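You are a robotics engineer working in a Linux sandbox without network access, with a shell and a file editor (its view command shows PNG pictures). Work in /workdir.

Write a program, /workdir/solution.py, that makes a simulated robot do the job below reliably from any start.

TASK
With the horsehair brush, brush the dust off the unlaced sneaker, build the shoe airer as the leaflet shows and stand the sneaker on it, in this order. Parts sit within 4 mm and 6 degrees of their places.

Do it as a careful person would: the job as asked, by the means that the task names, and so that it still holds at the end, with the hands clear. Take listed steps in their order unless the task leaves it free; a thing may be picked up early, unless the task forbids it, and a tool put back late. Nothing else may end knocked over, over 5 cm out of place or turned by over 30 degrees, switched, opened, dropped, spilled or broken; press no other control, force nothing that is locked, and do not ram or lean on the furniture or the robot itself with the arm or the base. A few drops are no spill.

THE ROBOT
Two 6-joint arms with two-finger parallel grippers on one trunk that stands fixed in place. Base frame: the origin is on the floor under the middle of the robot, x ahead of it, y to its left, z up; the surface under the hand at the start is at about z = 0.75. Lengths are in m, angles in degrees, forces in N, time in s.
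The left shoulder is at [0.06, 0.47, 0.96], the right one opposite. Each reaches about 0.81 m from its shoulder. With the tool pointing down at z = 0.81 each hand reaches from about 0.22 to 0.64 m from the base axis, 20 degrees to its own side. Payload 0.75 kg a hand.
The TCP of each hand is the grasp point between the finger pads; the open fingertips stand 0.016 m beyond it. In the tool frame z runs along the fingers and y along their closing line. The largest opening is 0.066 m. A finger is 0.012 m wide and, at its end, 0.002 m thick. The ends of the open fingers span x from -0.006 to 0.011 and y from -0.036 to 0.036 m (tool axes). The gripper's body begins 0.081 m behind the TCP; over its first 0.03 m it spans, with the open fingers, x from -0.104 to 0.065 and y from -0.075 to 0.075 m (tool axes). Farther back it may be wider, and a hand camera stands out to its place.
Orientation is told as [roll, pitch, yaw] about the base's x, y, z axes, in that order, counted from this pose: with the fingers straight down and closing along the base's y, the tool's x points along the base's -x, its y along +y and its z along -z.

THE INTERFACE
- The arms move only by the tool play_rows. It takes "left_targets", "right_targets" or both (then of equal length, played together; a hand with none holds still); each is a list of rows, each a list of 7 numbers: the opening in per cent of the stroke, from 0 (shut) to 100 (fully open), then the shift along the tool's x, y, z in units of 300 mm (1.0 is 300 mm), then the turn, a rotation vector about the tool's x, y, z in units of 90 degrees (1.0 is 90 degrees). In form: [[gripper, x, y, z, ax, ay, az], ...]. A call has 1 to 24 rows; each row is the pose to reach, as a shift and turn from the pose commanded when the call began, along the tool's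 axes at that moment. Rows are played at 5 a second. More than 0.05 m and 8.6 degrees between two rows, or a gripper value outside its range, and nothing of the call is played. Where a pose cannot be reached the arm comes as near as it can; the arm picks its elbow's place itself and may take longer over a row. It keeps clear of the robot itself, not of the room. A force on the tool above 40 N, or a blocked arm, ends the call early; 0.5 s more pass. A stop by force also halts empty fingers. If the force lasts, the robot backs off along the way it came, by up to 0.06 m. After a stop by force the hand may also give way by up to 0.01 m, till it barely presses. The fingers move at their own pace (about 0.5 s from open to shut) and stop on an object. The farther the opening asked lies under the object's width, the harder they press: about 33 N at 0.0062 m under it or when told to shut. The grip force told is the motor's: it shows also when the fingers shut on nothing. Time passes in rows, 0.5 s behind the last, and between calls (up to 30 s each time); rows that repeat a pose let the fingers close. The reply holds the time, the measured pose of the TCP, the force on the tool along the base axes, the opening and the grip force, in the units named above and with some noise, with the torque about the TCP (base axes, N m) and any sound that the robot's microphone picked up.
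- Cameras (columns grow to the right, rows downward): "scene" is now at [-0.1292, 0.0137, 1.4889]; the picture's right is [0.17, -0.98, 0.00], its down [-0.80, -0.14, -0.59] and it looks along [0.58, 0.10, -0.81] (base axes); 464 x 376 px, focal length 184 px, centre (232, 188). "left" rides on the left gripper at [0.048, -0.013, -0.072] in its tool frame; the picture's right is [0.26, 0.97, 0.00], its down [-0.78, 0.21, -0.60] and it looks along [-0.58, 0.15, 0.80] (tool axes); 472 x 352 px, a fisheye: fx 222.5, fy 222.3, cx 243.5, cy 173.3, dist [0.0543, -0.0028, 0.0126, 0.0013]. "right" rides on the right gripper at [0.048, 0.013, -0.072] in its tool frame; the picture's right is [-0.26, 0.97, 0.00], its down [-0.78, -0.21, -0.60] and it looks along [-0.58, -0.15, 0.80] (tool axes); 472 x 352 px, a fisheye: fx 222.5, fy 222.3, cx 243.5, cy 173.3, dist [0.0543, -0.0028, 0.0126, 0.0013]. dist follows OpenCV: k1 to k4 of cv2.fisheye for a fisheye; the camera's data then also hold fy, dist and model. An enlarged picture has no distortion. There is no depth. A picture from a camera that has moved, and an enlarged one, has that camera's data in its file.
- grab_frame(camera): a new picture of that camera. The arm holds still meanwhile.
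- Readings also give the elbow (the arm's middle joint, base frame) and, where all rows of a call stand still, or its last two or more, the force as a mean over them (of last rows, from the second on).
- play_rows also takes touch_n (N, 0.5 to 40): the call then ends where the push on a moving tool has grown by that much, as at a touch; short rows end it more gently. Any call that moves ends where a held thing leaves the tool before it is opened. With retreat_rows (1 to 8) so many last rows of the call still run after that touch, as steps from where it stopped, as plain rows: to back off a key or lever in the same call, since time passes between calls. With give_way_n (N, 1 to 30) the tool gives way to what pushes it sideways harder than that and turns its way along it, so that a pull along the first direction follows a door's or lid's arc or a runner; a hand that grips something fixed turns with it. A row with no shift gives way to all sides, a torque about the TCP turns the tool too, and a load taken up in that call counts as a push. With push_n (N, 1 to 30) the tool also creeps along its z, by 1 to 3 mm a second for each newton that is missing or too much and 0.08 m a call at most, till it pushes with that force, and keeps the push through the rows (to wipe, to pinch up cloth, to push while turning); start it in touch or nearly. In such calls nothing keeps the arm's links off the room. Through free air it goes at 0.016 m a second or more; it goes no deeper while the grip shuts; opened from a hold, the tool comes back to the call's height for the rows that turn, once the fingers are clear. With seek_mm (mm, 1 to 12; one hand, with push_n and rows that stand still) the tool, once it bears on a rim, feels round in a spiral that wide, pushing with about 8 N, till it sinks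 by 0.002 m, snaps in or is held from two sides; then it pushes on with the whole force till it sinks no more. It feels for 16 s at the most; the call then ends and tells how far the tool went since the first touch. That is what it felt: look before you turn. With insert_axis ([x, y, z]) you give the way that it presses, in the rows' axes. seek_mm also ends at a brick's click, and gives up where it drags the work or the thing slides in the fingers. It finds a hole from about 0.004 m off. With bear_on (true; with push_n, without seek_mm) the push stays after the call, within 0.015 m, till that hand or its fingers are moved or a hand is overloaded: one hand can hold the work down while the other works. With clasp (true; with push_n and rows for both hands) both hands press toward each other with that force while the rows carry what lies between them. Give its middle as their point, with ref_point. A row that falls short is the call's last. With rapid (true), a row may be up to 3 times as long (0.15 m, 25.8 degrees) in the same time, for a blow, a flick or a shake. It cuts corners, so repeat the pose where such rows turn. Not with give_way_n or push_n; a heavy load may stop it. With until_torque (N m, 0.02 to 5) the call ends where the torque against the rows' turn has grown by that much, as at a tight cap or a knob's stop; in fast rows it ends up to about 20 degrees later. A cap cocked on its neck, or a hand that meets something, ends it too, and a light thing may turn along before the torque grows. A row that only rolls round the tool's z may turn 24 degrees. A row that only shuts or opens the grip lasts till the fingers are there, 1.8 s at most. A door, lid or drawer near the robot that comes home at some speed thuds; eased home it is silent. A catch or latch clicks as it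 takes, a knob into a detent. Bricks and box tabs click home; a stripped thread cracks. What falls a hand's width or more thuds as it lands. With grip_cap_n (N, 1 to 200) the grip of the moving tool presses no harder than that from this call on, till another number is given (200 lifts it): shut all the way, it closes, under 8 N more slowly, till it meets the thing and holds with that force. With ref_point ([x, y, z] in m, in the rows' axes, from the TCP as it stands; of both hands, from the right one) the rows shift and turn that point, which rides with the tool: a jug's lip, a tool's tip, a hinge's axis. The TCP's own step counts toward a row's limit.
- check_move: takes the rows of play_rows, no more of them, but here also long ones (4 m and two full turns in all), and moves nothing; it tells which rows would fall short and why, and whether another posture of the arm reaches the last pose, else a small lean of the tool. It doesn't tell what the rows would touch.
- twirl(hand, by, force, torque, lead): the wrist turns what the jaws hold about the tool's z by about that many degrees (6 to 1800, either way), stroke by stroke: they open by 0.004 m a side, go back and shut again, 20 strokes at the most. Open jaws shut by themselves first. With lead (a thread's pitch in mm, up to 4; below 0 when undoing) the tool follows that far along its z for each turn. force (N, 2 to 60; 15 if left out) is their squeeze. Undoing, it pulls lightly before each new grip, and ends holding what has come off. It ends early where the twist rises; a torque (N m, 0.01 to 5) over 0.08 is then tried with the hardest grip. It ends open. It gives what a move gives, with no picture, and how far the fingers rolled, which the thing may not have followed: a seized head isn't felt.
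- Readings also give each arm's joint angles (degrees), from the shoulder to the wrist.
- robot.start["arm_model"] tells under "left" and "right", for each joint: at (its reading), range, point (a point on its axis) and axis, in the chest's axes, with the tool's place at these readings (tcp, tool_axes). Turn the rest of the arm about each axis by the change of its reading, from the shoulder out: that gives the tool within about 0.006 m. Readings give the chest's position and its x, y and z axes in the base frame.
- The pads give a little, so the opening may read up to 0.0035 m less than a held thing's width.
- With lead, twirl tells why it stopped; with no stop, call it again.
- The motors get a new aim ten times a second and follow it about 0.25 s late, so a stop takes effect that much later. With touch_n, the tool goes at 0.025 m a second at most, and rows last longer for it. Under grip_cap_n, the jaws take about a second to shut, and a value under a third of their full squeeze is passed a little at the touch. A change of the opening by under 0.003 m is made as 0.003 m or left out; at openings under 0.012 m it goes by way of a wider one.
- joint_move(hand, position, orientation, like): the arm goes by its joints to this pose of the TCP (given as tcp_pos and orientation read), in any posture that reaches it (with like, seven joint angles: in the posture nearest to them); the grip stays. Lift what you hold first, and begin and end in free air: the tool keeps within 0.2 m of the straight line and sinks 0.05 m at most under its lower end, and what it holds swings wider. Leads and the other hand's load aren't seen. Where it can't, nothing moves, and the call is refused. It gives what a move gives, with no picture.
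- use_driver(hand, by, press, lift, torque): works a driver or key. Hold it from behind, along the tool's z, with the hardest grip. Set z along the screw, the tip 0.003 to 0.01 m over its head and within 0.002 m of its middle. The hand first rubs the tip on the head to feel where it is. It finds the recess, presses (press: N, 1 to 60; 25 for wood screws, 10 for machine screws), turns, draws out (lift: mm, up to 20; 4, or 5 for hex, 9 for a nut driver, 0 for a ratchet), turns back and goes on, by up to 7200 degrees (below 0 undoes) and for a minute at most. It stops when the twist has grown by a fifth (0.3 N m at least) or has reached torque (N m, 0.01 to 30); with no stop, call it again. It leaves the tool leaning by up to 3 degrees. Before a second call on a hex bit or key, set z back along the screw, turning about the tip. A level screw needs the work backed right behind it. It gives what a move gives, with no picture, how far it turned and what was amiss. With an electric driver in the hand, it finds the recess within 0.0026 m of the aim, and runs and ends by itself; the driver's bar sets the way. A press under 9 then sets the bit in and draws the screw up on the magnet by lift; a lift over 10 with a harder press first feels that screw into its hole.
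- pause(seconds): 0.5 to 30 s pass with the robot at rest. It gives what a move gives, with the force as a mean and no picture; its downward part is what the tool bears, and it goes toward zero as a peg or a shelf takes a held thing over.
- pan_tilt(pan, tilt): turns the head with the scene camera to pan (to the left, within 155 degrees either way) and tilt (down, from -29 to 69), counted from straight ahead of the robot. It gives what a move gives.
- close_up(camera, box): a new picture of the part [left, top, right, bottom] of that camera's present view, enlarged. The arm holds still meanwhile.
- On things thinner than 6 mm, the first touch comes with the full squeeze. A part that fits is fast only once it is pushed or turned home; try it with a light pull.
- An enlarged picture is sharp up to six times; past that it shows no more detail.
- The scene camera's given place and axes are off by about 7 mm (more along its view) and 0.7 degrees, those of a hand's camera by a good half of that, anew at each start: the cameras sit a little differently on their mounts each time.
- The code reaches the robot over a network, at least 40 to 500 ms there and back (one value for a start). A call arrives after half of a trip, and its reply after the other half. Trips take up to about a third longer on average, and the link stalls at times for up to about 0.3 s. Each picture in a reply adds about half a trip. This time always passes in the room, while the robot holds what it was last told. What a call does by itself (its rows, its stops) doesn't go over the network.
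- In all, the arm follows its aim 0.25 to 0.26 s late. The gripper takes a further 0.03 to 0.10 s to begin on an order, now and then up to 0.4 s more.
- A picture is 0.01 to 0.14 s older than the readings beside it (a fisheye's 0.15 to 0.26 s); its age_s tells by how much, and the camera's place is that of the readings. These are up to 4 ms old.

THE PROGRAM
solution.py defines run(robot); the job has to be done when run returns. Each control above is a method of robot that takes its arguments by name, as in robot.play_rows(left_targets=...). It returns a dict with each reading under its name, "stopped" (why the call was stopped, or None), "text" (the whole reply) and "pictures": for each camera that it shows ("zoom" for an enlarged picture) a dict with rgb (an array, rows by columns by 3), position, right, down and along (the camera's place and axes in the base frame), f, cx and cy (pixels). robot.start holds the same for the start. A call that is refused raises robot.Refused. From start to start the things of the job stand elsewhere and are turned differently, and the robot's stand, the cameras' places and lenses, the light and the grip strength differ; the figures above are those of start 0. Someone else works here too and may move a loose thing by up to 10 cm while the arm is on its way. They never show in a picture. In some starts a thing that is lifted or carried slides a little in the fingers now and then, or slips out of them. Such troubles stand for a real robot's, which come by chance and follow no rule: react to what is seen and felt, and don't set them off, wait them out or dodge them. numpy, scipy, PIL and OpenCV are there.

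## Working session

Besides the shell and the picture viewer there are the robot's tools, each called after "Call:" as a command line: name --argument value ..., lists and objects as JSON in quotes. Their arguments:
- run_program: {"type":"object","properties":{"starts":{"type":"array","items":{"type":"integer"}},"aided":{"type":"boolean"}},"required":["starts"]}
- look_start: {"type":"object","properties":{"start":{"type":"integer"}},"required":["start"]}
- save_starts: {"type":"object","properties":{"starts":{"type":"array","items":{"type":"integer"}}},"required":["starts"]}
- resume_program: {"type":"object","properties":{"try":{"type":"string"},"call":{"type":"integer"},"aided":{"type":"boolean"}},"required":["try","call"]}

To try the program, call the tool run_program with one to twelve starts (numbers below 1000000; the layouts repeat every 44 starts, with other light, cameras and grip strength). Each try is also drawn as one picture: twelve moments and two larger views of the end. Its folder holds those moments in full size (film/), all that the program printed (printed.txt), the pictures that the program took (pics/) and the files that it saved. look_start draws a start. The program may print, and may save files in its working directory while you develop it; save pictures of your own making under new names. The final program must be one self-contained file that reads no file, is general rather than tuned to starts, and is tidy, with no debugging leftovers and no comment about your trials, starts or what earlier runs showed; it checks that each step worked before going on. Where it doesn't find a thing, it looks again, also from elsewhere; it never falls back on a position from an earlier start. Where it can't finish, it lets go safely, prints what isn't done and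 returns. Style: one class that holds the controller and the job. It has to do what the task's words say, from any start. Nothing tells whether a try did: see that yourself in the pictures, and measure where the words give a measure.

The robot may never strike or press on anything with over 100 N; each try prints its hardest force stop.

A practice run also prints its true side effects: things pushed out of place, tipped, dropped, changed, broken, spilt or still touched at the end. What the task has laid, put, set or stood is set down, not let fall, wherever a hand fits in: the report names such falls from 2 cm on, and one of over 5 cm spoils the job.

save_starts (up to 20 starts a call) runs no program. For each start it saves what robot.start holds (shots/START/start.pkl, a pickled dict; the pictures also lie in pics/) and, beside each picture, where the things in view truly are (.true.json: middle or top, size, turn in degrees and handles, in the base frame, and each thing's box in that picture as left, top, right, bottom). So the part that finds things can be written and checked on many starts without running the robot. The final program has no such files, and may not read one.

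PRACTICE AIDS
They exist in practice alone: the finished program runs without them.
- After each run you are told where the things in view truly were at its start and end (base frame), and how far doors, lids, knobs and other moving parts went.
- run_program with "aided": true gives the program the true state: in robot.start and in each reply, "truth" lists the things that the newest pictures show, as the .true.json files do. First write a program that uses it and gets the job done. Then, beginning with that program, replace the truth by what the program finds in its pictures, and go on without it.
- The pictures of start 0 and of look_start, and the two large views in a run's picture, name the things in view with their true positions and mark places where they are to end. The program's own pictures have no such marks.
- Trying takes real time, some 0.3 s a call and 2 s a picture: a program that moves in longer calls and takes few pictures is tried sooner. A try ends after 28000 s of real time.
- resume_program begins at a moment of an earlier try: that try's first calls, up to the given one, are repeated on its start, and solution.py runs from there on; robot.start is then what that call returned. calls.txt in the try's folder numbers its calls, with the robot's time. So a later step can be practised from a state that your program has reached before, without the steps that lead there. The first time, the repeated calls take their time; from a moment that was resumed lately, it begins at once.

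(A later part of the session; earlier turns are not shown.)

```bash
cd /workdir; cat src/d_fit.py src/e_arm.py
```

```text
# ---------------------------------------------------------------- pictures and model fitting

HUES = np.float32([[0.5, 3, 1.5], [0.5, -3, 1.5], [0.5, 0, -3]])  # weighs hue over brightness


def make_view(picture, camera, own=()):
    """A picture with its lens, its camera's frame, its gradients and things only it shows."""
    rgb = np.asarray(picture['rgb'], np.float32)
    soft = cv2.GaussianBlur(rgb, (0, 0), 0.7)
    return Record(camera=camera, own=list(own), rgb=rgb, f=picture['f'], dist=picture.get('dist'),
                  focal=np.array([picture['f'], picture.get('fy', picture['f'])]),
                  centre=np.array([picture['cx'], picture['cy']]) - 0.5,
                  slopes=[cv2.Sobel(soft, -1, k, 1 - k, ksize=3, scale=1 / 8) for k in (1, 0)],
                  level=cv2.GaussianBlur(rgb.mean(2), (0, 0), 2) + 25)


def camera_pose(picture):
    return pose(picture['position'], nearest_axes([picture[k] for k in ('right', 'down', 'along')]))


def project(view, points):
    """Pixels of points in the base frame, and whether the picture covers them."""
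    local = apply(inverse(world(view.camera)), points)
    radius = norm(local[..., :2]) + 1e-12
    angle = np.arctan2(radius, local[..., 2])
    if view.dist is None:
        out = np.tan(np.minimum(angle, 1.3))
    else:
        out = angle * np.polyval([*view.dist[::-1], 1], np.minimum(angle, 1.3) ** 2)
    pixels = local[..., :2] * (out / radius)[..., None] * view.focal + view.centre
    size = np.array(view.rgb.shape[1::-1])
    return pixels, (angle < 1.08) & ((pixels > 2) & (pixels < size - 3)).all(-1)


def sample(image, pixels):
    return cv2.remap(image, pixels.astype(np.float32), None, cv2.INTER_LINEAR,
                     borderMode=cv2.BORDER_REPLICATE)


def cast(origin, rays, things):
    """Distance, index of the thing and face normal where each ray first meets a thing."""
    depth, index = np.full(len(rays), np.inf), np.full(len(rays), -1)
    normals = np.zeros((len(rays), 3))
    for k, thing in enumerate(things):
        at, planes = world(thing), thing.shape.planes
        start, ways = apply(inverse(at), origin), rays @ at[:3, :3]
        ends = (thing.shape.bounds - start)[:, None] / (ways + 1e-12)
        near = np.flatnonzero(ends.min(0).max(1) < np.minimum(ends.max(0).min(1), depth))
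        rate = (ways[near] @ planes[..., :3].reshape(-1, 3).T).reshape(len(near), len(planes), 6)
        rate[rate == 0] = 1e-12
        length = (planes[..., 3] - planes[..., :3] @ start) / rate
        entry = np.where(rate < 0, length, -np.inf)
        first = entry.max(2)
        leave = np.where(rate > 0, length, np.inf).min(2)
        first[(first > leave) | (first < 0)] = np.inf
        rows, best = np.arange(len(near)), first.argmin(1)
        face = planes[best, entry[rows, best].argmax(1), :3]
        hit = first[rows, best] < depth[near]
        depth[near[hit]], index[near[hit]] = first[rows, best][hit], k
        normals[near[hit]] = face[hit] @ at[:3, :3].T
    return depth, index, normals


def tones(things, index, normals):
    """The colours to expect where rays have met things; not a number where that isn't known."""
    colours = np.array([thing.shape.colour or (np.nan,) * 3 for thing in things] + [(np.nan,) * 3])
    return colours[index] * (0.7 + 0.3 * normals[..., 2:])


def visible_edges(view, things, wanted):
    """The edge points of the wanted things that a view shows, with the contrast to expect."""
    eye, things = world(view.camera)[:3, 3], things + view.own
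    ranks = np.array([wanted.index(thing) if thing in wanted else -1 for thing in things] + [-1])
    found = [np.zeros((0, 10))]
    for thing, rank in zip(things, ranks):
        if rank >= 0:
            at, shape = world(thing), thing.shape
            points, tangents = apply(at, shape.points), shape.tangents @ at[:3, :3].T
            spacing = shape.pitch * view.f * norm(np.cross(unit(points - eye), tangents))
            share = np.minimum(1, spacing / norm(points - eye) / 5)
            keep = project(view, points)[1] & (np.arange(len(points)) * 0.618034 % 1 < share)
            swell = (shape.points * shape.swell) @ at[:3, :3].T
            found.append(np.c_[points, tangents, swell, np.full(len(points), rank)][keep])
    points, tangents, swell, owner = np.split(np.vstack(found), [3, 6, 9], axis=1)
    owner = owner[:, 0].astype(int)
    away = norm(points - eye)
    aside = unit(np.cross(points - eye, tangents)) * (away / view.f)[:, None]
    depth, index, normals = (a.reshape(2, len(points), *a.shape[1:]) for a in cast(
        eye, unit(np.vstack([points - 1.3 * aside, points + 1.3 * aside]) - eye), things))
    tone = tones(things, index, normals)
    flat = (index[0] == index[1]) & ((normals[0] * normals[1]).sum(1) > 0.9)
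    side, rows = (ranks[index[1]] == owner).astype(int), np.arange(len(points))
    keep = (depth.min(0) > away * (1 - 6 / view.f) - MM) & (ranks[index[side, rows]] == owner) & ~flat
    contrast = (tone[1] - tone[0]) / (tone.mean((0, 2))[:, None] + 25)
    # A shadow can turn a somewhat brighter ground into a darker one: there only the hue counts.
    ratio, grey = tone[side, rows].sum(1) / tone[1 - side, rows].sum(1), unit(tone.sum(0))
    shaded = (index[0] != index[1]) & (normals[1 - side, rows, 2] > 0.98) & (abs(ratio - 0.75) < 0.25)
    contrast = np.nan_to_num(contrast - grey * (shaded * (contrast * grey).sum(1))[:, None])
    return Record(points=points[keep], tangents=tangents[keep], aside=aside[keep],
                  owner=owner[keep], contrast=contrast[keep], side=side[keep],
                  tone=tone[side, rows][keep], swell=swell[keep])


def edge_peaks(view, pixels, normals, contrast, glossy, span):
    """Offsets and strengths of the four best colour steps across each model edge. At a glossy
    thing the step may also go the other way."""
    offsets = np.arange(-span, span + 1.0)
    line = pixels[:, None] + offsets[:, None] * normals[:, None]
    along = normals[:, None, ::-1] * (1, -1)
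    slope = sum(sample(image, line + k * along) * normals[:, axis, None, None]
                for axis, image in enumerate(view.slopes) for k in (-1.5, 0, 1.5)) / 3
    signed = (norm(contrast) > 0.2)[:, None]
    answer = np.where(signed, (slope * unit(contrast)[:, None]).sum(2), norm(slope))
    answer[glossy] = np.maximum(answer, 0.7 * norm(slope))[glossy]
    before, here, after = answer[:, :-2], answer[:, 1:-1], answer[:, 2:]
    strength = np.maximum(here, 0) / sample(view.level, line)[:, 1:-1]
    strength *= (here >= before) & (here > after)
    place = offsets[1:-1] + (after - before) / (2 * np.maximum(2 * here - before - after, 1e-6))
    best = np.argsort(-strength * np.exp(-(offsets[1:-1] / span) ** 2), axis=1)[:, :4]
    strength = np.take_along_axis(strength, best, 1)
    expected = np.where(signed, 0.03 + 0.04 * norm(contrast)[:, None], 0.06)
    return (np.take_along_axis(place, best, 1).clip(-span, span),
            strength ** 2 / (strength ** 2 + expected ** 2), signed[:, 0])


def linearise(views, things, wanted, free, doubt):
    """Edge offsets in all views, and how they change with the free frames' parameters and with
    the size of each wanted thing."""
    parts = []
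    for view in views:
        edges = visible_edges(view, things, wanted)
        if not len(edges.points):
            continue
        pixels = project(view, edges.points)[0]
        rate = np.stack([project(view, edges.points + 1e-5 * axis)[0] - pixels
                         for axis in np.eye(3)], 2) / 1e-5
        normals = unit(np.einsum('nik,nk->ni', rate, edges.tangents))[:, ::-1] * (1, -1)
        pull = np.einsum('ni,nik->nk', normals, rate)
        sign = np.sign((pull * edges.aside).sum(1))[:, None]
        normals, pull = normals * sign, pull * sign
        columns = []
        for node, scale in free:
            at = world(node)
            moves = np.array([hangs_on(thing, node) for thing in wanted], float)[edges.owner]
            moves -= hangs_on(view.camera, node)
            lever = np.cross(edges.points - at[:3, 3], pull)
            columns.append(np.c_[pull @ at[:3, :3], lever @ at[:3, :3]] @ scale * moves[:, None])
        columns.append((pull * edges.swell).sum(1)[:, None] * np.eye(len(wanted))[edges.owner])
        slope = np.hstack(columns)
        glossy, rough = np.array([(thing.shape.glossy, thing.shape.rough) for thing in wanted])[edges.owner].T
        blur = np.hypot(1, rough * norm(pull))[:, None]
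        span = max(2.5 * doubt * np.percentile(norm(slope), 90), 3 + 2 * blur.max())
        places, *more = edge_peaks(view, pixels, normals, edges.contrast, glossy > 0, int(min(span, 60)))
        parts.append((slope / blur, places / blur, *more, edges.owner))
    return [np.concatenate(column) for column in zip(*parts)]


def fit(views, things, wanted, free, tries=1):
    """Move the free frames, each given as (frame, spread), till the models meet the pictures.

    Several guesses are drawn from the spreads and annealed side by side. The result tells for
    each wanted thing how many clear edge points it should show and how many of them were met, and
    what doubt is left.
    """
    homes = [node.at for node, _ in free]
    cuts = np.cumsum([scale.shape[1] for _, scale in free])
    state = np.zeros(cuts[-1])
    result = Record(met=np.zeros(len(wanted)), count=np.zeros(len(wanted)), support=0)
    for doubt, count in ((1.0, tries), (0.1, 1), (0.0, 1)):
        measured = linearise(views, things, wanted, free, doubt)
        if not measured:
            return result
        slope, places, strengths, signed, owner = measured
        slope = slope[:, slope.any(0) | (np.arange(slope.shape[1]) < cuts[-1])]
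        state = np.pad(state[:cuts[-1]], (0, slope.shape[1] - cuts[-1]))
        identity, weight = np.eye(len(state)), np.where(signed, 0.3, 0.15)
        steps = np.random.default_rng(0).normal(size=(count, len(state)))
        steps[0] = 0
        widest = np.clip(doubt * np.median(norm(slope)) * (0.3 if count > 1 else 0.7), 1.2, 8)
        for width in np.geomspace(widest, 0.8, 10 if doubt else 5):
            errors = places - (steps @ slope.T)[..., None]
            belief = strengths * np.exp(-0.5 * (errors / width) ** 2)
            total = belief.sum(2) + 0.1
            normal = (slope.T * (weight * (1 - 0.1 / total))[:, None]) @ slope / width ** 2
            force = (weight * (belief * errors).sum(2) / total) @ slope / width ** 2
            steps += np.linalg.solve(normal + identity, (force - state - steps)[..., None])[..., 0]
        scores = np.log(total / 0.1) @ weight - 0.5 * norm(state + steps) ** 2
        best = scores.argmax()
        state += steps[best]
        for (node, scale), home, part in zip(free, homes, np.split(state, cuts)):
            node.at = home @ moved(np.eye(4), scale @ part)
    met = (strengths * (np.abs(errors[best]) < 1.3)).max(1) > 0.3
    result.met, result.count = (np.bincount(owner, a, len(wanted)) for a in (met & signed, signed))
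    rates = slope[:, :2].T ** 2 * signed
    spare = 2 * rates.max()
    result.support = ((rates @ met + spare) / (rates.sum(1) + spare + 1e-9)).min()
    left = np.linalg.inv(normal[best] + identity)
    result.doubt = [scale @ left[end - scale.shape[1]:end, end - scale.shape[1]:end] @ scale.T
                    for (_, scale), end in zip(free, cuts)]
    return result


def search(view, things, thing, extent, grain, yaws, count):
    """The likeliest poses of a thing that stands within an extent of where it is put, with scores.

    The picture is mapped onto level planes. There the colours and the steps in colour that the
    model should show at its edges are compared, for each place and each turn.
    """
    home, eye = thing.at, world(view.camera)[:3, 3]
    centre, size = home[:3, 3], np.round(np.array(extent) / grain).astype(int)
    border = round((norm(thing.shape.corners).max() + 0.04) / grain)
    cells = np.stack(np.meshgrid(*(np.arange(-n - border, n + border + 1) for n in size), [0],
                                 indexing='ij'), -1)[:, :, 0] * grain
    soft = cv2.GaussianBlur(view.rgb, (0, 0), 0.5 * grain * view.f / norm(centre - eye))
    levels = centre + np.arange(0.008, 0.14, 0.016)[:, None] * (0, 0, 1)
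    planes = [np.log(sample(soft, project(view, level + cells)[0]) + 25) for level in levels]
    rays = unit(levels[0] + cells[::7, ::7].reshape(-1, 3) - eye)
    expected = np.log(tones(things, *cast(eye, rays, things)[1:]) + 25)
    light = np.nanmedian(planes[0][::7, ::7].reshape(-1, 3) - expected, axis=0)
    scores = np.zeros((len(yaws), *2 * size + 1), np.float32)
    for score, yaw in zip(scores, yaws):
        thing.at = pose(centre, spin(z=yaw)[:3, :3] @ home[:3, :3])
        edges = visible_edges(view, things, thing.parts)
        for k in np.linspace(0, len(edges.side) - 1, 80 if len(edges.side) else 0).astype(int):
            level = np.abs(levels[:, 2] - edges.points[k, 2]).argmin()
            rays = edges.points[k] + np.outer((0, 1), edges.aside[k]) - eye
            spot, beside = (eye - centre + rays * (levels[level] - eye)[2] / rays[:, 2:])[:, :2] / grain
            starts = np.round(spot + border + np.outer((-1.5, 1.5), unit(beside - spot))).astype(int)
            seen = [planes[level][a:a + len(score), b:b + score.shape[1]] for a, b in starts]
            weights = np.float32(edges.contrast[k] / (0.04 + 0.3 * norm(edges.contrast[k]) ** 2))
            wrong = (seen[edges.side[k]] - np.float32(light + np.log(edges.tone[k] + 25))) @ HUES
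            score += np.clip((seen[1] - seen[0]) @ weights, -0.5, 1) + np.maximum(1 - norm(wrong), -0.5)
    thing.at, places = home, []
    for _ in range(count):
        k, row, column = np.unravel_index(scores.argmax(), scores.shape)
        x, y = (np.array([row, column]) - size) * grain
        places.append((scores.max() / 160, pose(centre + (x, y, 0), spin(z=yaws[k])[:3, :3] @ home[:3, :3])))
        near = np.abs(np.sin((np.array(yaws) - yaws[k]) * DEG)) < 0.4
        scores[near, max(row - 8, 0):row + 9, max(column - 8, 0):column + 9] = -np.inf
    return places


# ---------------------------------------------------------------- arms

JOINTS = [0, 1, 3, 4, 5, 6]  # the model's third joint is fixed
DOWN = spin(y=180)
STROKE = 66 * MM
REACH = 0.597  # shoulder to wrist, short of a straight elbow
FRICTION = np.array([0.12, 0.72, 0.36, 0.15, 0.22, 0.12]) * DEG  # how far a joint trails its aim
SAG = np.array([0, 3.2, 1.0, 0, 0, 0]) * DEG  # per metre of lever
# What the readings may be off by: joint offsets, bending per metre of lever, a part that changes
# with the posture, and the place of the base.
ERRORS = np.r_[np.array([1, 1, 1, 2, 2, 2]) * DEG, [1.5 * DEG] * 6,
               [1.2 * MM] * 3, [0.35 * DEG] * 3, [8 * MM] * 3]
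PASSING = slice(12, 18)


def reading(reply, name):
    return pose(reply[name + '_tcp_pos']) @ spin(*reply[name + '_orientation']) @ DOWN


def make_arm(start, name):
    """An arm's joint axes from the robot's own description, its body and its state."""
    model = start['arm_model'][name]
    chest = pose(start['chest position'], np.array(start['chest axes']).T)
    rows = {key: np.array(model[key], float)[JOINTS] for key in ('at', 'range', 'point', 'axis')}
    tool, home = frame(reading(start, name)), rows['at'] * DEG
    mount = inverse(tool.at) @ camera_pose(start['pictures'][name])
    arm = Record(name=name, home=home, limits=rows['range'] * DEG,
                 home_tool=chest @ pose(model['tcp'], nearest_axes(model['tool_axes'])),
                 points=apply(chest, rows['point']), axes=unit(rows['axis'] @ chest[:3, :3].T),
                 tool=tool, mount=mount, camera=frame(mount, tool), pod=frame(None, tool, CAMERA_POD),
                 fingers=[frame(None, tool, shape) for shape in FINGERS], forearm=frame(shape=FOREARM),
                 joints=home, aim=home, trail=np.zeros(6),
                 errors=np.zeros(len(ERRORS)), doubt=np.diag(ERRORS ** 2),
                 opening=STROKE, width=STROKE, held=None, hold=frame(None, tool), origin=None)
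    arm.body = arm.fingers + [frame(None, *pair) for pair in zip(arm.fingers, KNUCKLES)]
    arm.body += [frame(None, tool, PALM), arm.forearm]
    return arm


def forward(arm, joints):
    """The tool's pose as the motors tell it, its Jacobian and the places of the joints."""
    axes, place, points, ways = np.eye(3), np.zeros(3), [], []
    for point, axis, angle in zip(arm.points, arm.axes, joints - arm.home):
        points.append(axes @ point + place)
        ways.append(axes @ axis)
        axes = axes @ turn(axis * angle)
        place = points[-1] - axes @ point
    tool, points, ways = pose(place, axes) @ arm.home_tool, np.array(points), np.array(ways)
    return tool, np.vstack([np.cross(ways, tool[:3, 3] - points).T, ways.T]), points


def error_rates(jacobian):
    """How the tool's pose changes with each of the ERRORS."""
    return np.hstack([jacobian, jacobian * jacobian[2], np.eye(6), np.eye(6, 3)])


def true_forward(arm, joints):
    """The same with the errors that the pictures have shown."""
    tool, jacobian, points = forward(arm, joints + arm.errors[:6])
    return moved(tool, error_rates(jacobian)[:, 6:] @ arm.errors[6:]), jacobian, points


def solve(model, arm, target, joints):
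    """Joint angles near the given ones at which a model of the arm meets the target, or None."""
    for _ in range(20):
        tool, jacobian, _ = model(arm, joints)
        error = gap(tool, target)
        if np.abs(error).max() < 2e-5:
            return joints
        step = np.linalg.solve(jacobian.T @ jacobian + 1e-6 * np.eye(6), jacobian.T @ error)
        joints = joints + step * min(1, 0.5 / np.abs(step).max())
    return None


def wrist_of(arm, tool):
    """Where the wrist is, seen from the shoulder."""
    return apply(tool @ inverse(arm.home_tool), arm.points[4]) - arm.points[1]


def stretch(arm, tool):
    """How far the wrist is from the shoulder; the readings' errors shift it a little."""
    return norm(wrist_of(arm, tool) - arm.errors[-3:])


def within_reach(arm, tool):
    """Whether a pose may be planned for; the last millimetres are kept for corrections."""
    return stretch(arm, tool) < REACH + 3 * MM


def leeway(arm, joints):
    return np.minimum(joints - arm.limits[:, 0], arm.limits[:, 1] - joints).min()


def plain_joints(arm, target):
    """The elbow-up posture in which an arm that doesn't bend meets a pose within its reach."""
    axes, wrist = arm.axes, wrist_of(arm, target) - arm.errors[-3:]
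    upper, fore = arm.points[[2, 4]] - arm.points[[1, 2]]
    bend = angle_about(axes[2], upper, fore)
    cosine = (wrist @ wrist - upper @ upper - fore @ fore) / (2 * norm(upper) * norm(fore))
    elbow = math.copysign(math.acos(min(cosine, 1)), bend) - bend
    waist = angle_about(axes[0], upper + fore, wrist)
    first, third = turn(axes[0] * waist), turn(axes[2] * elbow)
    shoulder = angle_about(axes[1], upper + third @ fore, wrist @ first)
    rest = (first @ turn(axes[1] * shoulder) @ third).T @ target[:3, :3] @ arm.home_tool[:3, :3].T
    changes = [waist, shoulder, elbow]
    for axis, pointer in axes[[(3, 5), (4, 5), (5, 4)], :]:
        changes.append(angle_about(axis, pointer, rest @ pointer))
        rest = turn(-axis * changes[-1]) @ rest
    return (arm.home + changes - arm.errors[:6] + math.pi) % math.tau - math.pi


def joints_for(arm, target):
    """The posture for a pose of the tool, or None if it is out of reach."""
    if not 0.2 < stretch(arm, target) < REACH + 7 * MM:
        return None
    joints = plain_joints(arm, target)
    joints = solve(true_forward, arm, target, joints) if leeway(arm, joints) > 0 else None
    return None if joints is None or leeway(arm, joints) < 3 * DEG or joints[4] < 12 * DEG else joints


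def effort(arm, joints):
    """A cost for a posture: far from the present one, near a joint's limit, with a straight wrist
    or a straight elbow."""
    reach = stretch(arm, true_forward(arm, joints)[0])
    return (np.abs(joints - arm.joints).max() / 3 + max(0, 25 - leeway(arm, joints) / DEG) / 5
            + 0.7 / math.sin(joints[4]) + max(0, reach - 0.55) / 0.02)


def drawn_in(arm, target):
    """The pose moved level toward the shoulder, as far as it lies out of reach."""
    wrist = wrist_of(arm, target) - arm.errors[-3:]
    excess = norm(wrist[:2]) - math.sqrt(max(REACH ** 2 - wrist[2] ** 2, 0.05))
    return shift(*-max(excess, 0) * unit(wrist[:2])) @ target


def path_through(arm, joints, corners, pace):
    """Postures, a row apart, along straight lines through poses; None if one is out of reach."""
    path = [joints]
    for corner in corners:
        first, last = path[-1], joints_for(arm, corner)
        if last is None:
            return None
        start = true_forward(arm, first)[0]
        step, swing = gap(start, corner), np.abs(last - first).max()
        count = math.ceil(max(norm(step[:3]) / pace, norm(step[3:]) / 0.12, swing / 0.12, 1))
        for share in np.arange(1, count) / count:
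            target, guess = moved(start, step * share), first + (last - first) * share
            if swing > math.pi / 2:
                target[:3, :3] = true_forward(arm, guess)[0][:3, :3]
            path.append(solve(true_forward, arm, drawn_in(arm, target), guess))
            if path[-1] is None or np.abs(path[-1] - path[-2]).max() > 0.4:
                return None
        path.append(last)
    return path[1:]


def set_body(arm, joints, width):
    """Put the arm's frames in a posture."""
    arm.tool.at, jacobian, points = true_forward(arm, joints)
    for finger, side in zip(arm.fingers, (1, -1)):
        finger.at = shift(y=side * width / 2)
    back, across = unit(points[2] - points[4]), jacobian[3:, 2]
    arm.forearm.at = pose(points[4], nearest_axes([back, across, np.cross(back, across)]))


def set_joints(arm, told):
    """Follow a reading of the tool's pose; what was learned about the last posture fades."""
    joints = solve(forward, arm, told, arm.joints)
    keep = np.ones(len(ERRORS))
    keep[PASSING] = math.exp(-norm(joints - arm.joints) / 0.6 - 0.01)
    arm.errors *= keep
    arm.doubt = arm.doubt * np.outer(keep, keep) + np.diag(ERRORS ** 2 * (1 - keep ** 2))
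    arm.joints = joints
    set_body(arm, joints, arm.width)


def tool_rates(arm):
    """The error rates along the tool's own axes."""
    tool, jacobian, _ = true_forward(arm, arm.joints)
    return np.kron(np.eye(2), tool[:3, :3].T) @ error_rates(jacobian)


def learn(arm, doubt_left):
    """Kalman update of the arm's errors, after a fit has moved its tool frame."""
    step = gap(np.eye(4), inverse(true_forward(arm, arm.joints)[0]) @ arm.tool.at)
    rates = tool_rates(arm)
    before = rates @ arm.doubt @ rates.T
    gain = arm.doubt @ rates.T @ np.linalg.inv(before)
    arm.errors += gain @ step
    arm.doubt -= gain @ (before - doubt_left) @ gain.T


def lead(arm, joints, trail):
    """How far the motors' aim has to be ahead of the joints, for friction and weight."""
    return FRICTION * trail + SAG * forward(arm, joints)[1][2]
```

```bash
cd /workdir; cat src/f_kinds.py src/g_control.py
```

```text
# ---------------------------------------------------------------- how the things are found and held

TABLE_TOP, BOARD_TOP = 0.75, 0.756
FINGERTIP = shift(4.2 * MM, 0, 17.9 * MM)


def rolled(angle, height):
    return shift(z=height * MM) @ spin(x=angle) @ shift(z=-height * MM)


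def leaning(shape, height, angles):
    """A thing rolled onto an edge, as a slanting hand takes or leaves it; each pose with a cost."""
    poses = [rolled(angle, height) for angle in angles]
    return [((angle / 10) ** 2, shift(z=-apply(at, shape.corners)[:, 2].min()) @ at)
            for angle, at in zip(angles, poses)]


def rolled_back(lean, width):
    """How far the brush has failed to roll with a slanting hand. It holds the fingers wider then."""
    askew = np.interp(width / MM, (39.2, 41.3, 43.7), (0, 8, 22))
    return rolled(-np.clip(turn_of(lean)[0] / DEG, -askew, askew), 32)


def grasps_along(site, offsets, tilts, leans, flips=(0, 0)):
    """Tool poses that close across a site's x axis with the fingertips at it. Each has a cost;
    flips gives that of having the hand's camera behind the fingers and ahead of them."""
    return [Record(key=object(), leans=leans, cost=abs(offset) / 40 + (tilt / 25) ** 2 + flips[flip],
                   at=site @ shift(offset * MM, 0, 5 * MM * math.sin(abs(tilt) * DEG))
                   @ spin(y=tilt) @ spin(z=180 * flip) @ DOWN @ inverse(FINGERTIP))
            for offset, tilt, flip in itertools.product(offsets, tilts, (0, 1))]


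def backed_off(tool, height):
    """A tool's pose raised by some height in the plane of its fingers."""
    way = (0, 0, 1) - tool[2, 1] * tool[:3, 1]
    return shift(*way * height / way[2]) @ tool


def pinches(side, x, tilts, cost=0):
    """Grasps of the wall beside the sneaker's ankle, on its right (-1) or its left side (1)."""
    wall = shift(x * MM, side * 38 * MM, 60 * MM) @ spin(x=8.5 * side, z=8.5 * side)
    return grasps_along(wall, [0], tilts, leaning(SNEAKER[0], 76, np.arange(0, 29, 7) * -side),
                        (cost + 1 - side, cost + 1 + side))


# A search goes by grain and yaws; sharpness is the share of the edges that a good fit meets. The
# fingers are open by gape round a thing, within widths on it, and reach down its sides by depth.
# play: how it may shift in them. slack: how far from its place it may end.
FIXTURE_KIND = dict(sharpness=0.9, grain=4 * MM, yaws=range(-45, 46, 5))
PART_KIND = dict(play=spread([1.5, 0.2, 1], [0.5, 2, 0.4]), slack=4 * MM)
SIDE_KIND = dict(PART_KIND, sharpness=0.85, grain=3 * MM, yaws=range(0, 360, 4),
                 gape=26 * MM, widths=(4 * MM, 13 * MM), depth=35 * MM,
                 grasps=grasps_along(shift(z=34 * MM) @ spin(z=90), (-15, 0), range(-30, 31, 10),
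                                     leaning(SIDE, 0, [0])))
SLAT_KIND = dict(PART_KIND, sharpness=0.92, grain=2 * MM, yaws=range(0, 180, 4),
                 gape=27 * MM, widths=(11 * MM, 20 * MM), depth=12 * MM,
                 grasps=grasps_along(shift(z=3.5 * MM), range(-26, 27, 13), range(-40, 41, 10),
                                     leaning(SLAT, 9, (0, -10, 10, -20, 20))))
HEEL_STOP_KIND = dict(SLAT_KIND, sharpness=0.85, gape=38 * MM, depth=22 * MM,
                      grasps=grasps_along(shift(z=20 * MM), range(-26, 27, 13), range(-40, 41, 10),
                                          leaning(HEEL_STOP, 28, (0, -15, 15, -24, 24, -30, 30))))
BRUSH_LEANS = leaning(BRUSH[1], 32, (0, -8, 8, -16, 16, -22, 22))
# For brushing it is held at the end that works, where a push has no leverage on the grip. Its
# other end is on the camera's side.
BRUSHING_GRASPS = [grasp for grasp in grasps_along(shift(z=18 * MM), (-38, 38), (-12, -3, 6), BRUSH_LEANS[:3])
                   if grasp.at[0, 0] * grasp.at[0, 3] < 0]
BRUSH_KIND = dict(sharpness=0.98, grain=3 * MM, yaws=range(0, 180, 8), slack=8 * MM,
                  gape=58 * MM, widths=(34 * MM, 45 * MM), depth=24 * MM,
                  play=spread([1.5, 0.6, 1.5], [2.5, 3, 1]),
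                  grasps=grasps_along(shift(z=18 * MM), range(-24, 25, 12), range(-50, 51, 10),
                                      BRUSH_LEANS))
PINCHES = {side: pinches(side, -66, [-10]) for side in (-1, 1)}
SNEAKER_KIND = dict(sharpness=0.58, grain=4 * MM, yaws=range(0, 360, 8), slack=9 * MM,
                    gape=36 * MM, widths=(4 * MM, 21 * MM), depth=32 * MM,
                    grasps=sum((PINCHES[side] + pinches(side, -82, (0, 10, 20), 3) for side in (-1, 1)), []),
                    play=spread([1.5, 0.3, 1.2], [3, 3, 2]))


# ---------------------------------------------------------------- places

def tipped(y, z, angle):
    """A side with its high end tipped down, from that end's shift in millimetres."""
    return shift(0, (y - 124.8) * MM, z * MM) @ spin(x=angle) @ shift(y=124.8 * MM)


# The ways into a place, as poses seen from it. A side is hardly shorter than its slot: one end
# goes in first and slides up to the slot's end, then the other end comes down.
LAY_DOWN = [shift(z=12 * MM), shift(z=-4 * MM)]
BACK_IN = [shift(x * MM, 0, z * MM) for x, z in ((7, 14), (4, 3), (1, -3))]
DROP_IN = [shift(z=z * MM) for z in (21, 14, 14, -2.5)]
SLIDE_IN = [tipped(*step) for step in ((5, 23, 3), (5, 17, 3), (5, 7, 3), (-2, 7, 3), (-2, 7, 3),
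                                       (-2, 7, 3), (-2, 6, 0), (0, -2.5, 0))]


def make_place(at, parent, entry=LAY_DOWN, cost=0):
    return frame(at, parent, entry=entry, cost=cost)


def fits_between(thing, width):
    return thing.widths[0] < width < thing.widths[1]


def sits(thing, places, share=1):
    return any(misplaced(thing, world(place)).max() < share * thing.slack for place in places)


# ---------------------------------------------------------------- the dusty part of the sneaker

def upper_at(along, up):
    """Points on the sneaker's upper. along counts the stations from the heel by the right side
    round the toe; up is 0 at the sole, 1 at half height, 2 at the top and 3 on the middle line."""
    rings = SNEAKER_RINGS[1:] * MM
    loop = np.concatenate([rings[..., [0, 1, 3]], rings[:, ::-1, [0, 2, 3]]], 1)
    grid = np.concatenate([loop, (loop[-1:] + loop[-1:, ::-1]) / 2 + (0, 0, 2 * MM)])
    where = np.broadcast_arrays(np.expand_dims(up, -1), np.expand_dims(along, -1), range(3))
    return ndimage.map_coordinates(grid, where, order=1, mode='grid-wrap')


def make_patch(side, along, up):
    """A part of the upper: points for lengthwise strokes that rise and fall over it, its axes
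    (along, up and out), and spots to watch."""
    u, v = 11.5 + side * (11.5 - np.mean(along)), np.mean(up)
    length, height = np.ptp(along) / 2, np.ptp(up) / 2
    ahead = unit(upper_at(u + 0.7, v) - upper_at(u - 0.7, v))
    out = unit(np.cross(ahead, upper_at(u, v + 0.45) - upper_at(u, v - 0.45)))
    phases, shares = np.arange(18) * math.tau / 18, np.linspace(-1, 1, 8)
    return Record(key=object(), side=side, gain=0, axes=np.array([ahead, np.cross(out, ahead), out]).T,
                  points=upper_at(u + length * np.cos(3 * phases), v + height * np.sin(phases + 0.35)),
                  spots=upper_at(u + 0.7 * length * shares, v + 1.2 * height * shares[:, None]))


def make_patches():
    """Two rows of patches from heel to toe on either side. All of the heel goes with the right."""
    low, high = (0.35, 0.85), (1.3, 1.75)
    heel = [make_patch(-1, along, up) for along in ((-2.5, -0.7), (-0.3, 1.5)) for up in (low, high)]
    return heel + [make_patch(side, along, up) for side in (-1, 1) for along, up in (
        ((1.9, 3.3), low), ((1.9, 3.3), high), ((3.5, 4.8), low), ((3.5, 4.7), high),
        ((5.0, 6.2), low), ((4.85, 5.95), high), ((6.4, 7.6), low), ((6.0, 7.1), high),
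        ((7.8, 9.1), (0.45, 1.05)), ((7.2, 8.4), (1.4, 1.75)), ((9.0, 10.7), (0.85, 1.45)),
        ((8.0, 9.6), (1.9, 2.5)))]


def brush_poses(patch, end):
    """Poses of the brush across a patch's strokes, with a corner at one end of its bristles at the
    origin and the rest slanting away; each with a cost. Strokes along the brush would turn it in
    the fingers."""
    for roll, pitch, yaw in itertools.product((-23, 23), (19, 11, 4), (0, -30, 30)):
        at = pose(axes=patch.axes) @ spin(roll, pitch * end, 90 * end + yaw)
        corner = min(BRUSH[1].corners, key=lambda corner: apply(at, corner) @ patch.axes[:, 2])
        yield Record(cost=((19 - pitch) / 9) ** 2 + abs(yaw) / 25, at=at @ shift(*-corner))


# ---------------------------------------------------------------- the controller and the job

PARKED = {'left': shift(0.28, 0.66, 1.08) @ spin(z=40) @ DOWN,
          'right': shift(0.33, -0.55, 1.13) @ spin(z=-40) @ DOWN}
ON_TABLE = spread([3, 3, 0], [0, 0, 2])
# Offsets of the brush from a patch: before and after a rub, and the farthest, with their points.
STAND_OFF = np.array([0, 0, 45]) * MM
STROKE_ENDS = [(3, np.array([0, 6, -13]) * MM), (12, np.array([0, 0, -13]) * MM)]
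HEAD_DOUBT = spread([4, 4, 10], 0.45)
MOUNT_DOUBT = spread([3, 3, 5], 0.3)


class ShoeCare:
    """The controller and the job. A step that goes wrong raises RuntimeError."""

    def __init__(self, robot):
        self.robot = robot
        self.arms = [make_arm(robot.start, name) for name in ('left', 'right')]
        self.head = frame()
        self.board = make_thing('board', BOARD, CLEATS, **FIXTURE_KIND)
        self.foot = make_thing('foot', FOOT, **FIXTURE_KIND)
        self.sides = [make_thing('side', SIDE, **SIDE_KIND) for _ in range(2)]
        self.heel_stop = make_thing('heel stop', HEEL_STOP, **HEEL_STOP_KIND)
        self.slats = [make_thing('slat', SLAT, **SLAT_KIND) for _ in range(5)]
        self.brush = make_thing('brush', *BRUSH, **BRUSH_KIND)
        self.sneaker = make_thing('sneaker', *SNEAKER, **SNEAKER_KIND)
        self.table = frame(shape=TABLE)
        self.room = [self.table, frame(shape=PLATFORM)]
        self.known = []
        self.patches = make_patches()
        self.dusty = list(self.patches)
        self.pans = itertools.cycle((0, 15, -15))
        self.grasp, self.shunned = None, []
        self.read(robot.start)

    # ------------------------------------------------------------ moving

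    def read(self, reply):
        for arm in self.arms:
            arm.width = reply[arm.name + '_gripper_width']
            arm.joints, before = np.array(reply[arm.name + '_joint angles'])[JOINTS] * DEG, arm.joints
            if norm(arm.joints - before) < 1:
                arm.joints = before
            set_joints(arm, reading(reply, arm.name))

    def drive(self, arm, path):
        """Play postures as rows, each with its lead."""
        start, old_trail = arm.joints, arm.trail
        bias = arm.aim - start - lead(arm, start, old_trail)
        place, trail, aims = start, old_trail, []
        for joints in path:
            moves = np.abs(joints - place) > 0.04 * DEG
            place, trail = np.where(moves, joints, place), np.where(moves, np.sign(joints - place), trail)
            if not aims and np.abs(trail - old_trail).max() > 1:
                aims.append(start + bias + lead(arm, start, trail))
            aims.append(place + bias + lead(arm, place, trail))
        self.play(arm, aims)
        arm.trail = trail

    def play(self, arm, aims):
        """Send the motors' aims as rows that aren't too long, and keep track of what is commanded."""
        chain = [arm.aim]
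        for aim in aims:
            step = gap(forward(arm, chain[-1])[0], forward(arm, aim)[0])
            count = 1 + int(max(norm(step[:3]) / 0.047, norm(step[3:]) / 0.14))
            chain += list(np.linspace(chain[-1], aim, count + 1)[1:])
        for first in range(1, len(chain), 24):
            part, start = chain[first:first + 24], arm.joints
            back = inverse(forward(arm, arm.aim)[0])
            steps = [gap(np.eye(4), back @ forward(arm, aim)[0]) for aim in part]
            rows = [[100 * arm.opening / STROKE, *step[:3] / 0.3, *step[3:] / (90 * DEG)]
                    for step in steps]
            reply = self.robot.play_rows(**{arm.name + '_targets': np.array(rows).tolist()})
            self.read(reply)
            if reply['stopped']:
                arm.trail = np.sign(arm.joints - start)
                arm.aim = arm.joints + lead(arm, arm.joints, arm.trail)
                raise RuntimeError('the %s hand was stopped' % arm.name)
            arm.aim = part[-1]

    def go(self, arm, *corners, pace=8 * MM):
        """Take the tool along straight lines through poses. Returns the posture planned for the last."""
        path = path_through(arm, arm.joints, corners, pace)
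        if path is None:
            raise RuntimeError('a pose is out of the %s hand\'s reach' % arm.name)
        self.drive(arm, path)
        return path[-1]

    def lift(self, arm, height, pace=8 * MM):
        self.go(arm, drawn_in(arm, shift(z=height) @ arm.tool.at), pace=pace)

    def settle(self, arm):
        """Take the lead out of the motors' aim, so that an arm which is to stay doesn't creep on."""
        self.play(arm, [arm.aim - FRICTION * arm.trail])
        arm.trail = np.zeros(6)

    def grip(self, arm, opening, rows=3):
        arm.opening = opening
        self.play(arm, [arm.aim] * rows)

    def clearance(self, arm, joints, width, spared=(), enough=25 * MM):
        """The least gap between an arm, with what it holds, and all else. The fingers and their
        load may come near the spared things."""
        set_body(arm, joints, width)
        load = arm.held.parts if arm.held else []
        moving = arm.body + [arm.pod] + load
        others = [other for other in self.in_sight() if other not in moving]
        (low, high), (other_low, other_high) = bounds_of(moving), bounds_of(others)
        apart = np.maximum(low[:, None] - other_high, other_low - high[:, None]).max(2)
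        for i, j in np.argwhere(apart < enough):
            if enough > 0 and not (others[j] in spared and moving[i] in arm.fingers + load):
                enough = distance(moving[i], others[j], enough)
        set_body(arm, arm.joints, arm.width)
        return enough

    def route(self, arm, target, margins=(0, 20 * MM, 2 * MM)):
        """Postures that lead up, across and down to a pose, as low as these legs keep their
        margins; or None."""
        start, width = arm.tool.at, arm.width if arm.held else arm.opening
        lowest, highest = sorted((start[2, 3], target[2, 3]))
        for level in np.arange(min(highest, lowest + 0.06), 1.2, 0.02):
            path = [arm.joints]
            corners = [drawn_in(arm, shift(z=max(level - end[2, 3], 0)) @ end) for end in (start, target)]
            for corner, margin in zip(corners + [target], margins):
                leg = path_through(arm, path[-1], [corner], 35 * MM)
                if leg is None or margin and any(self.clearance(arm, joints, width, (), margin) < margin
                                                 for joints in leg + path[-1:]):
                    break
                path += leg
            else:
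                return path[1:]
        return None

    def travel(self, arm, target):
        for margins in ((2, 20, 2), (2, 6, 2), (0, 20, 2), (0, 4, 1)):
            path = self.route(arm, target, np.array(margins) * MM)
            if path:
                return self.drive(arm, path)
        raise RuntimeError('no free way for the %s hand' % arm.name)

    def park(self, arm):
        """Take a hand out of the other one's way and out of the scene camera's view."""
        if norm(gap(arm.tool.at, PARKED[arm.name])[:3]) > 0.04:
            self.travel(arm, PARKED[arm.name])
```

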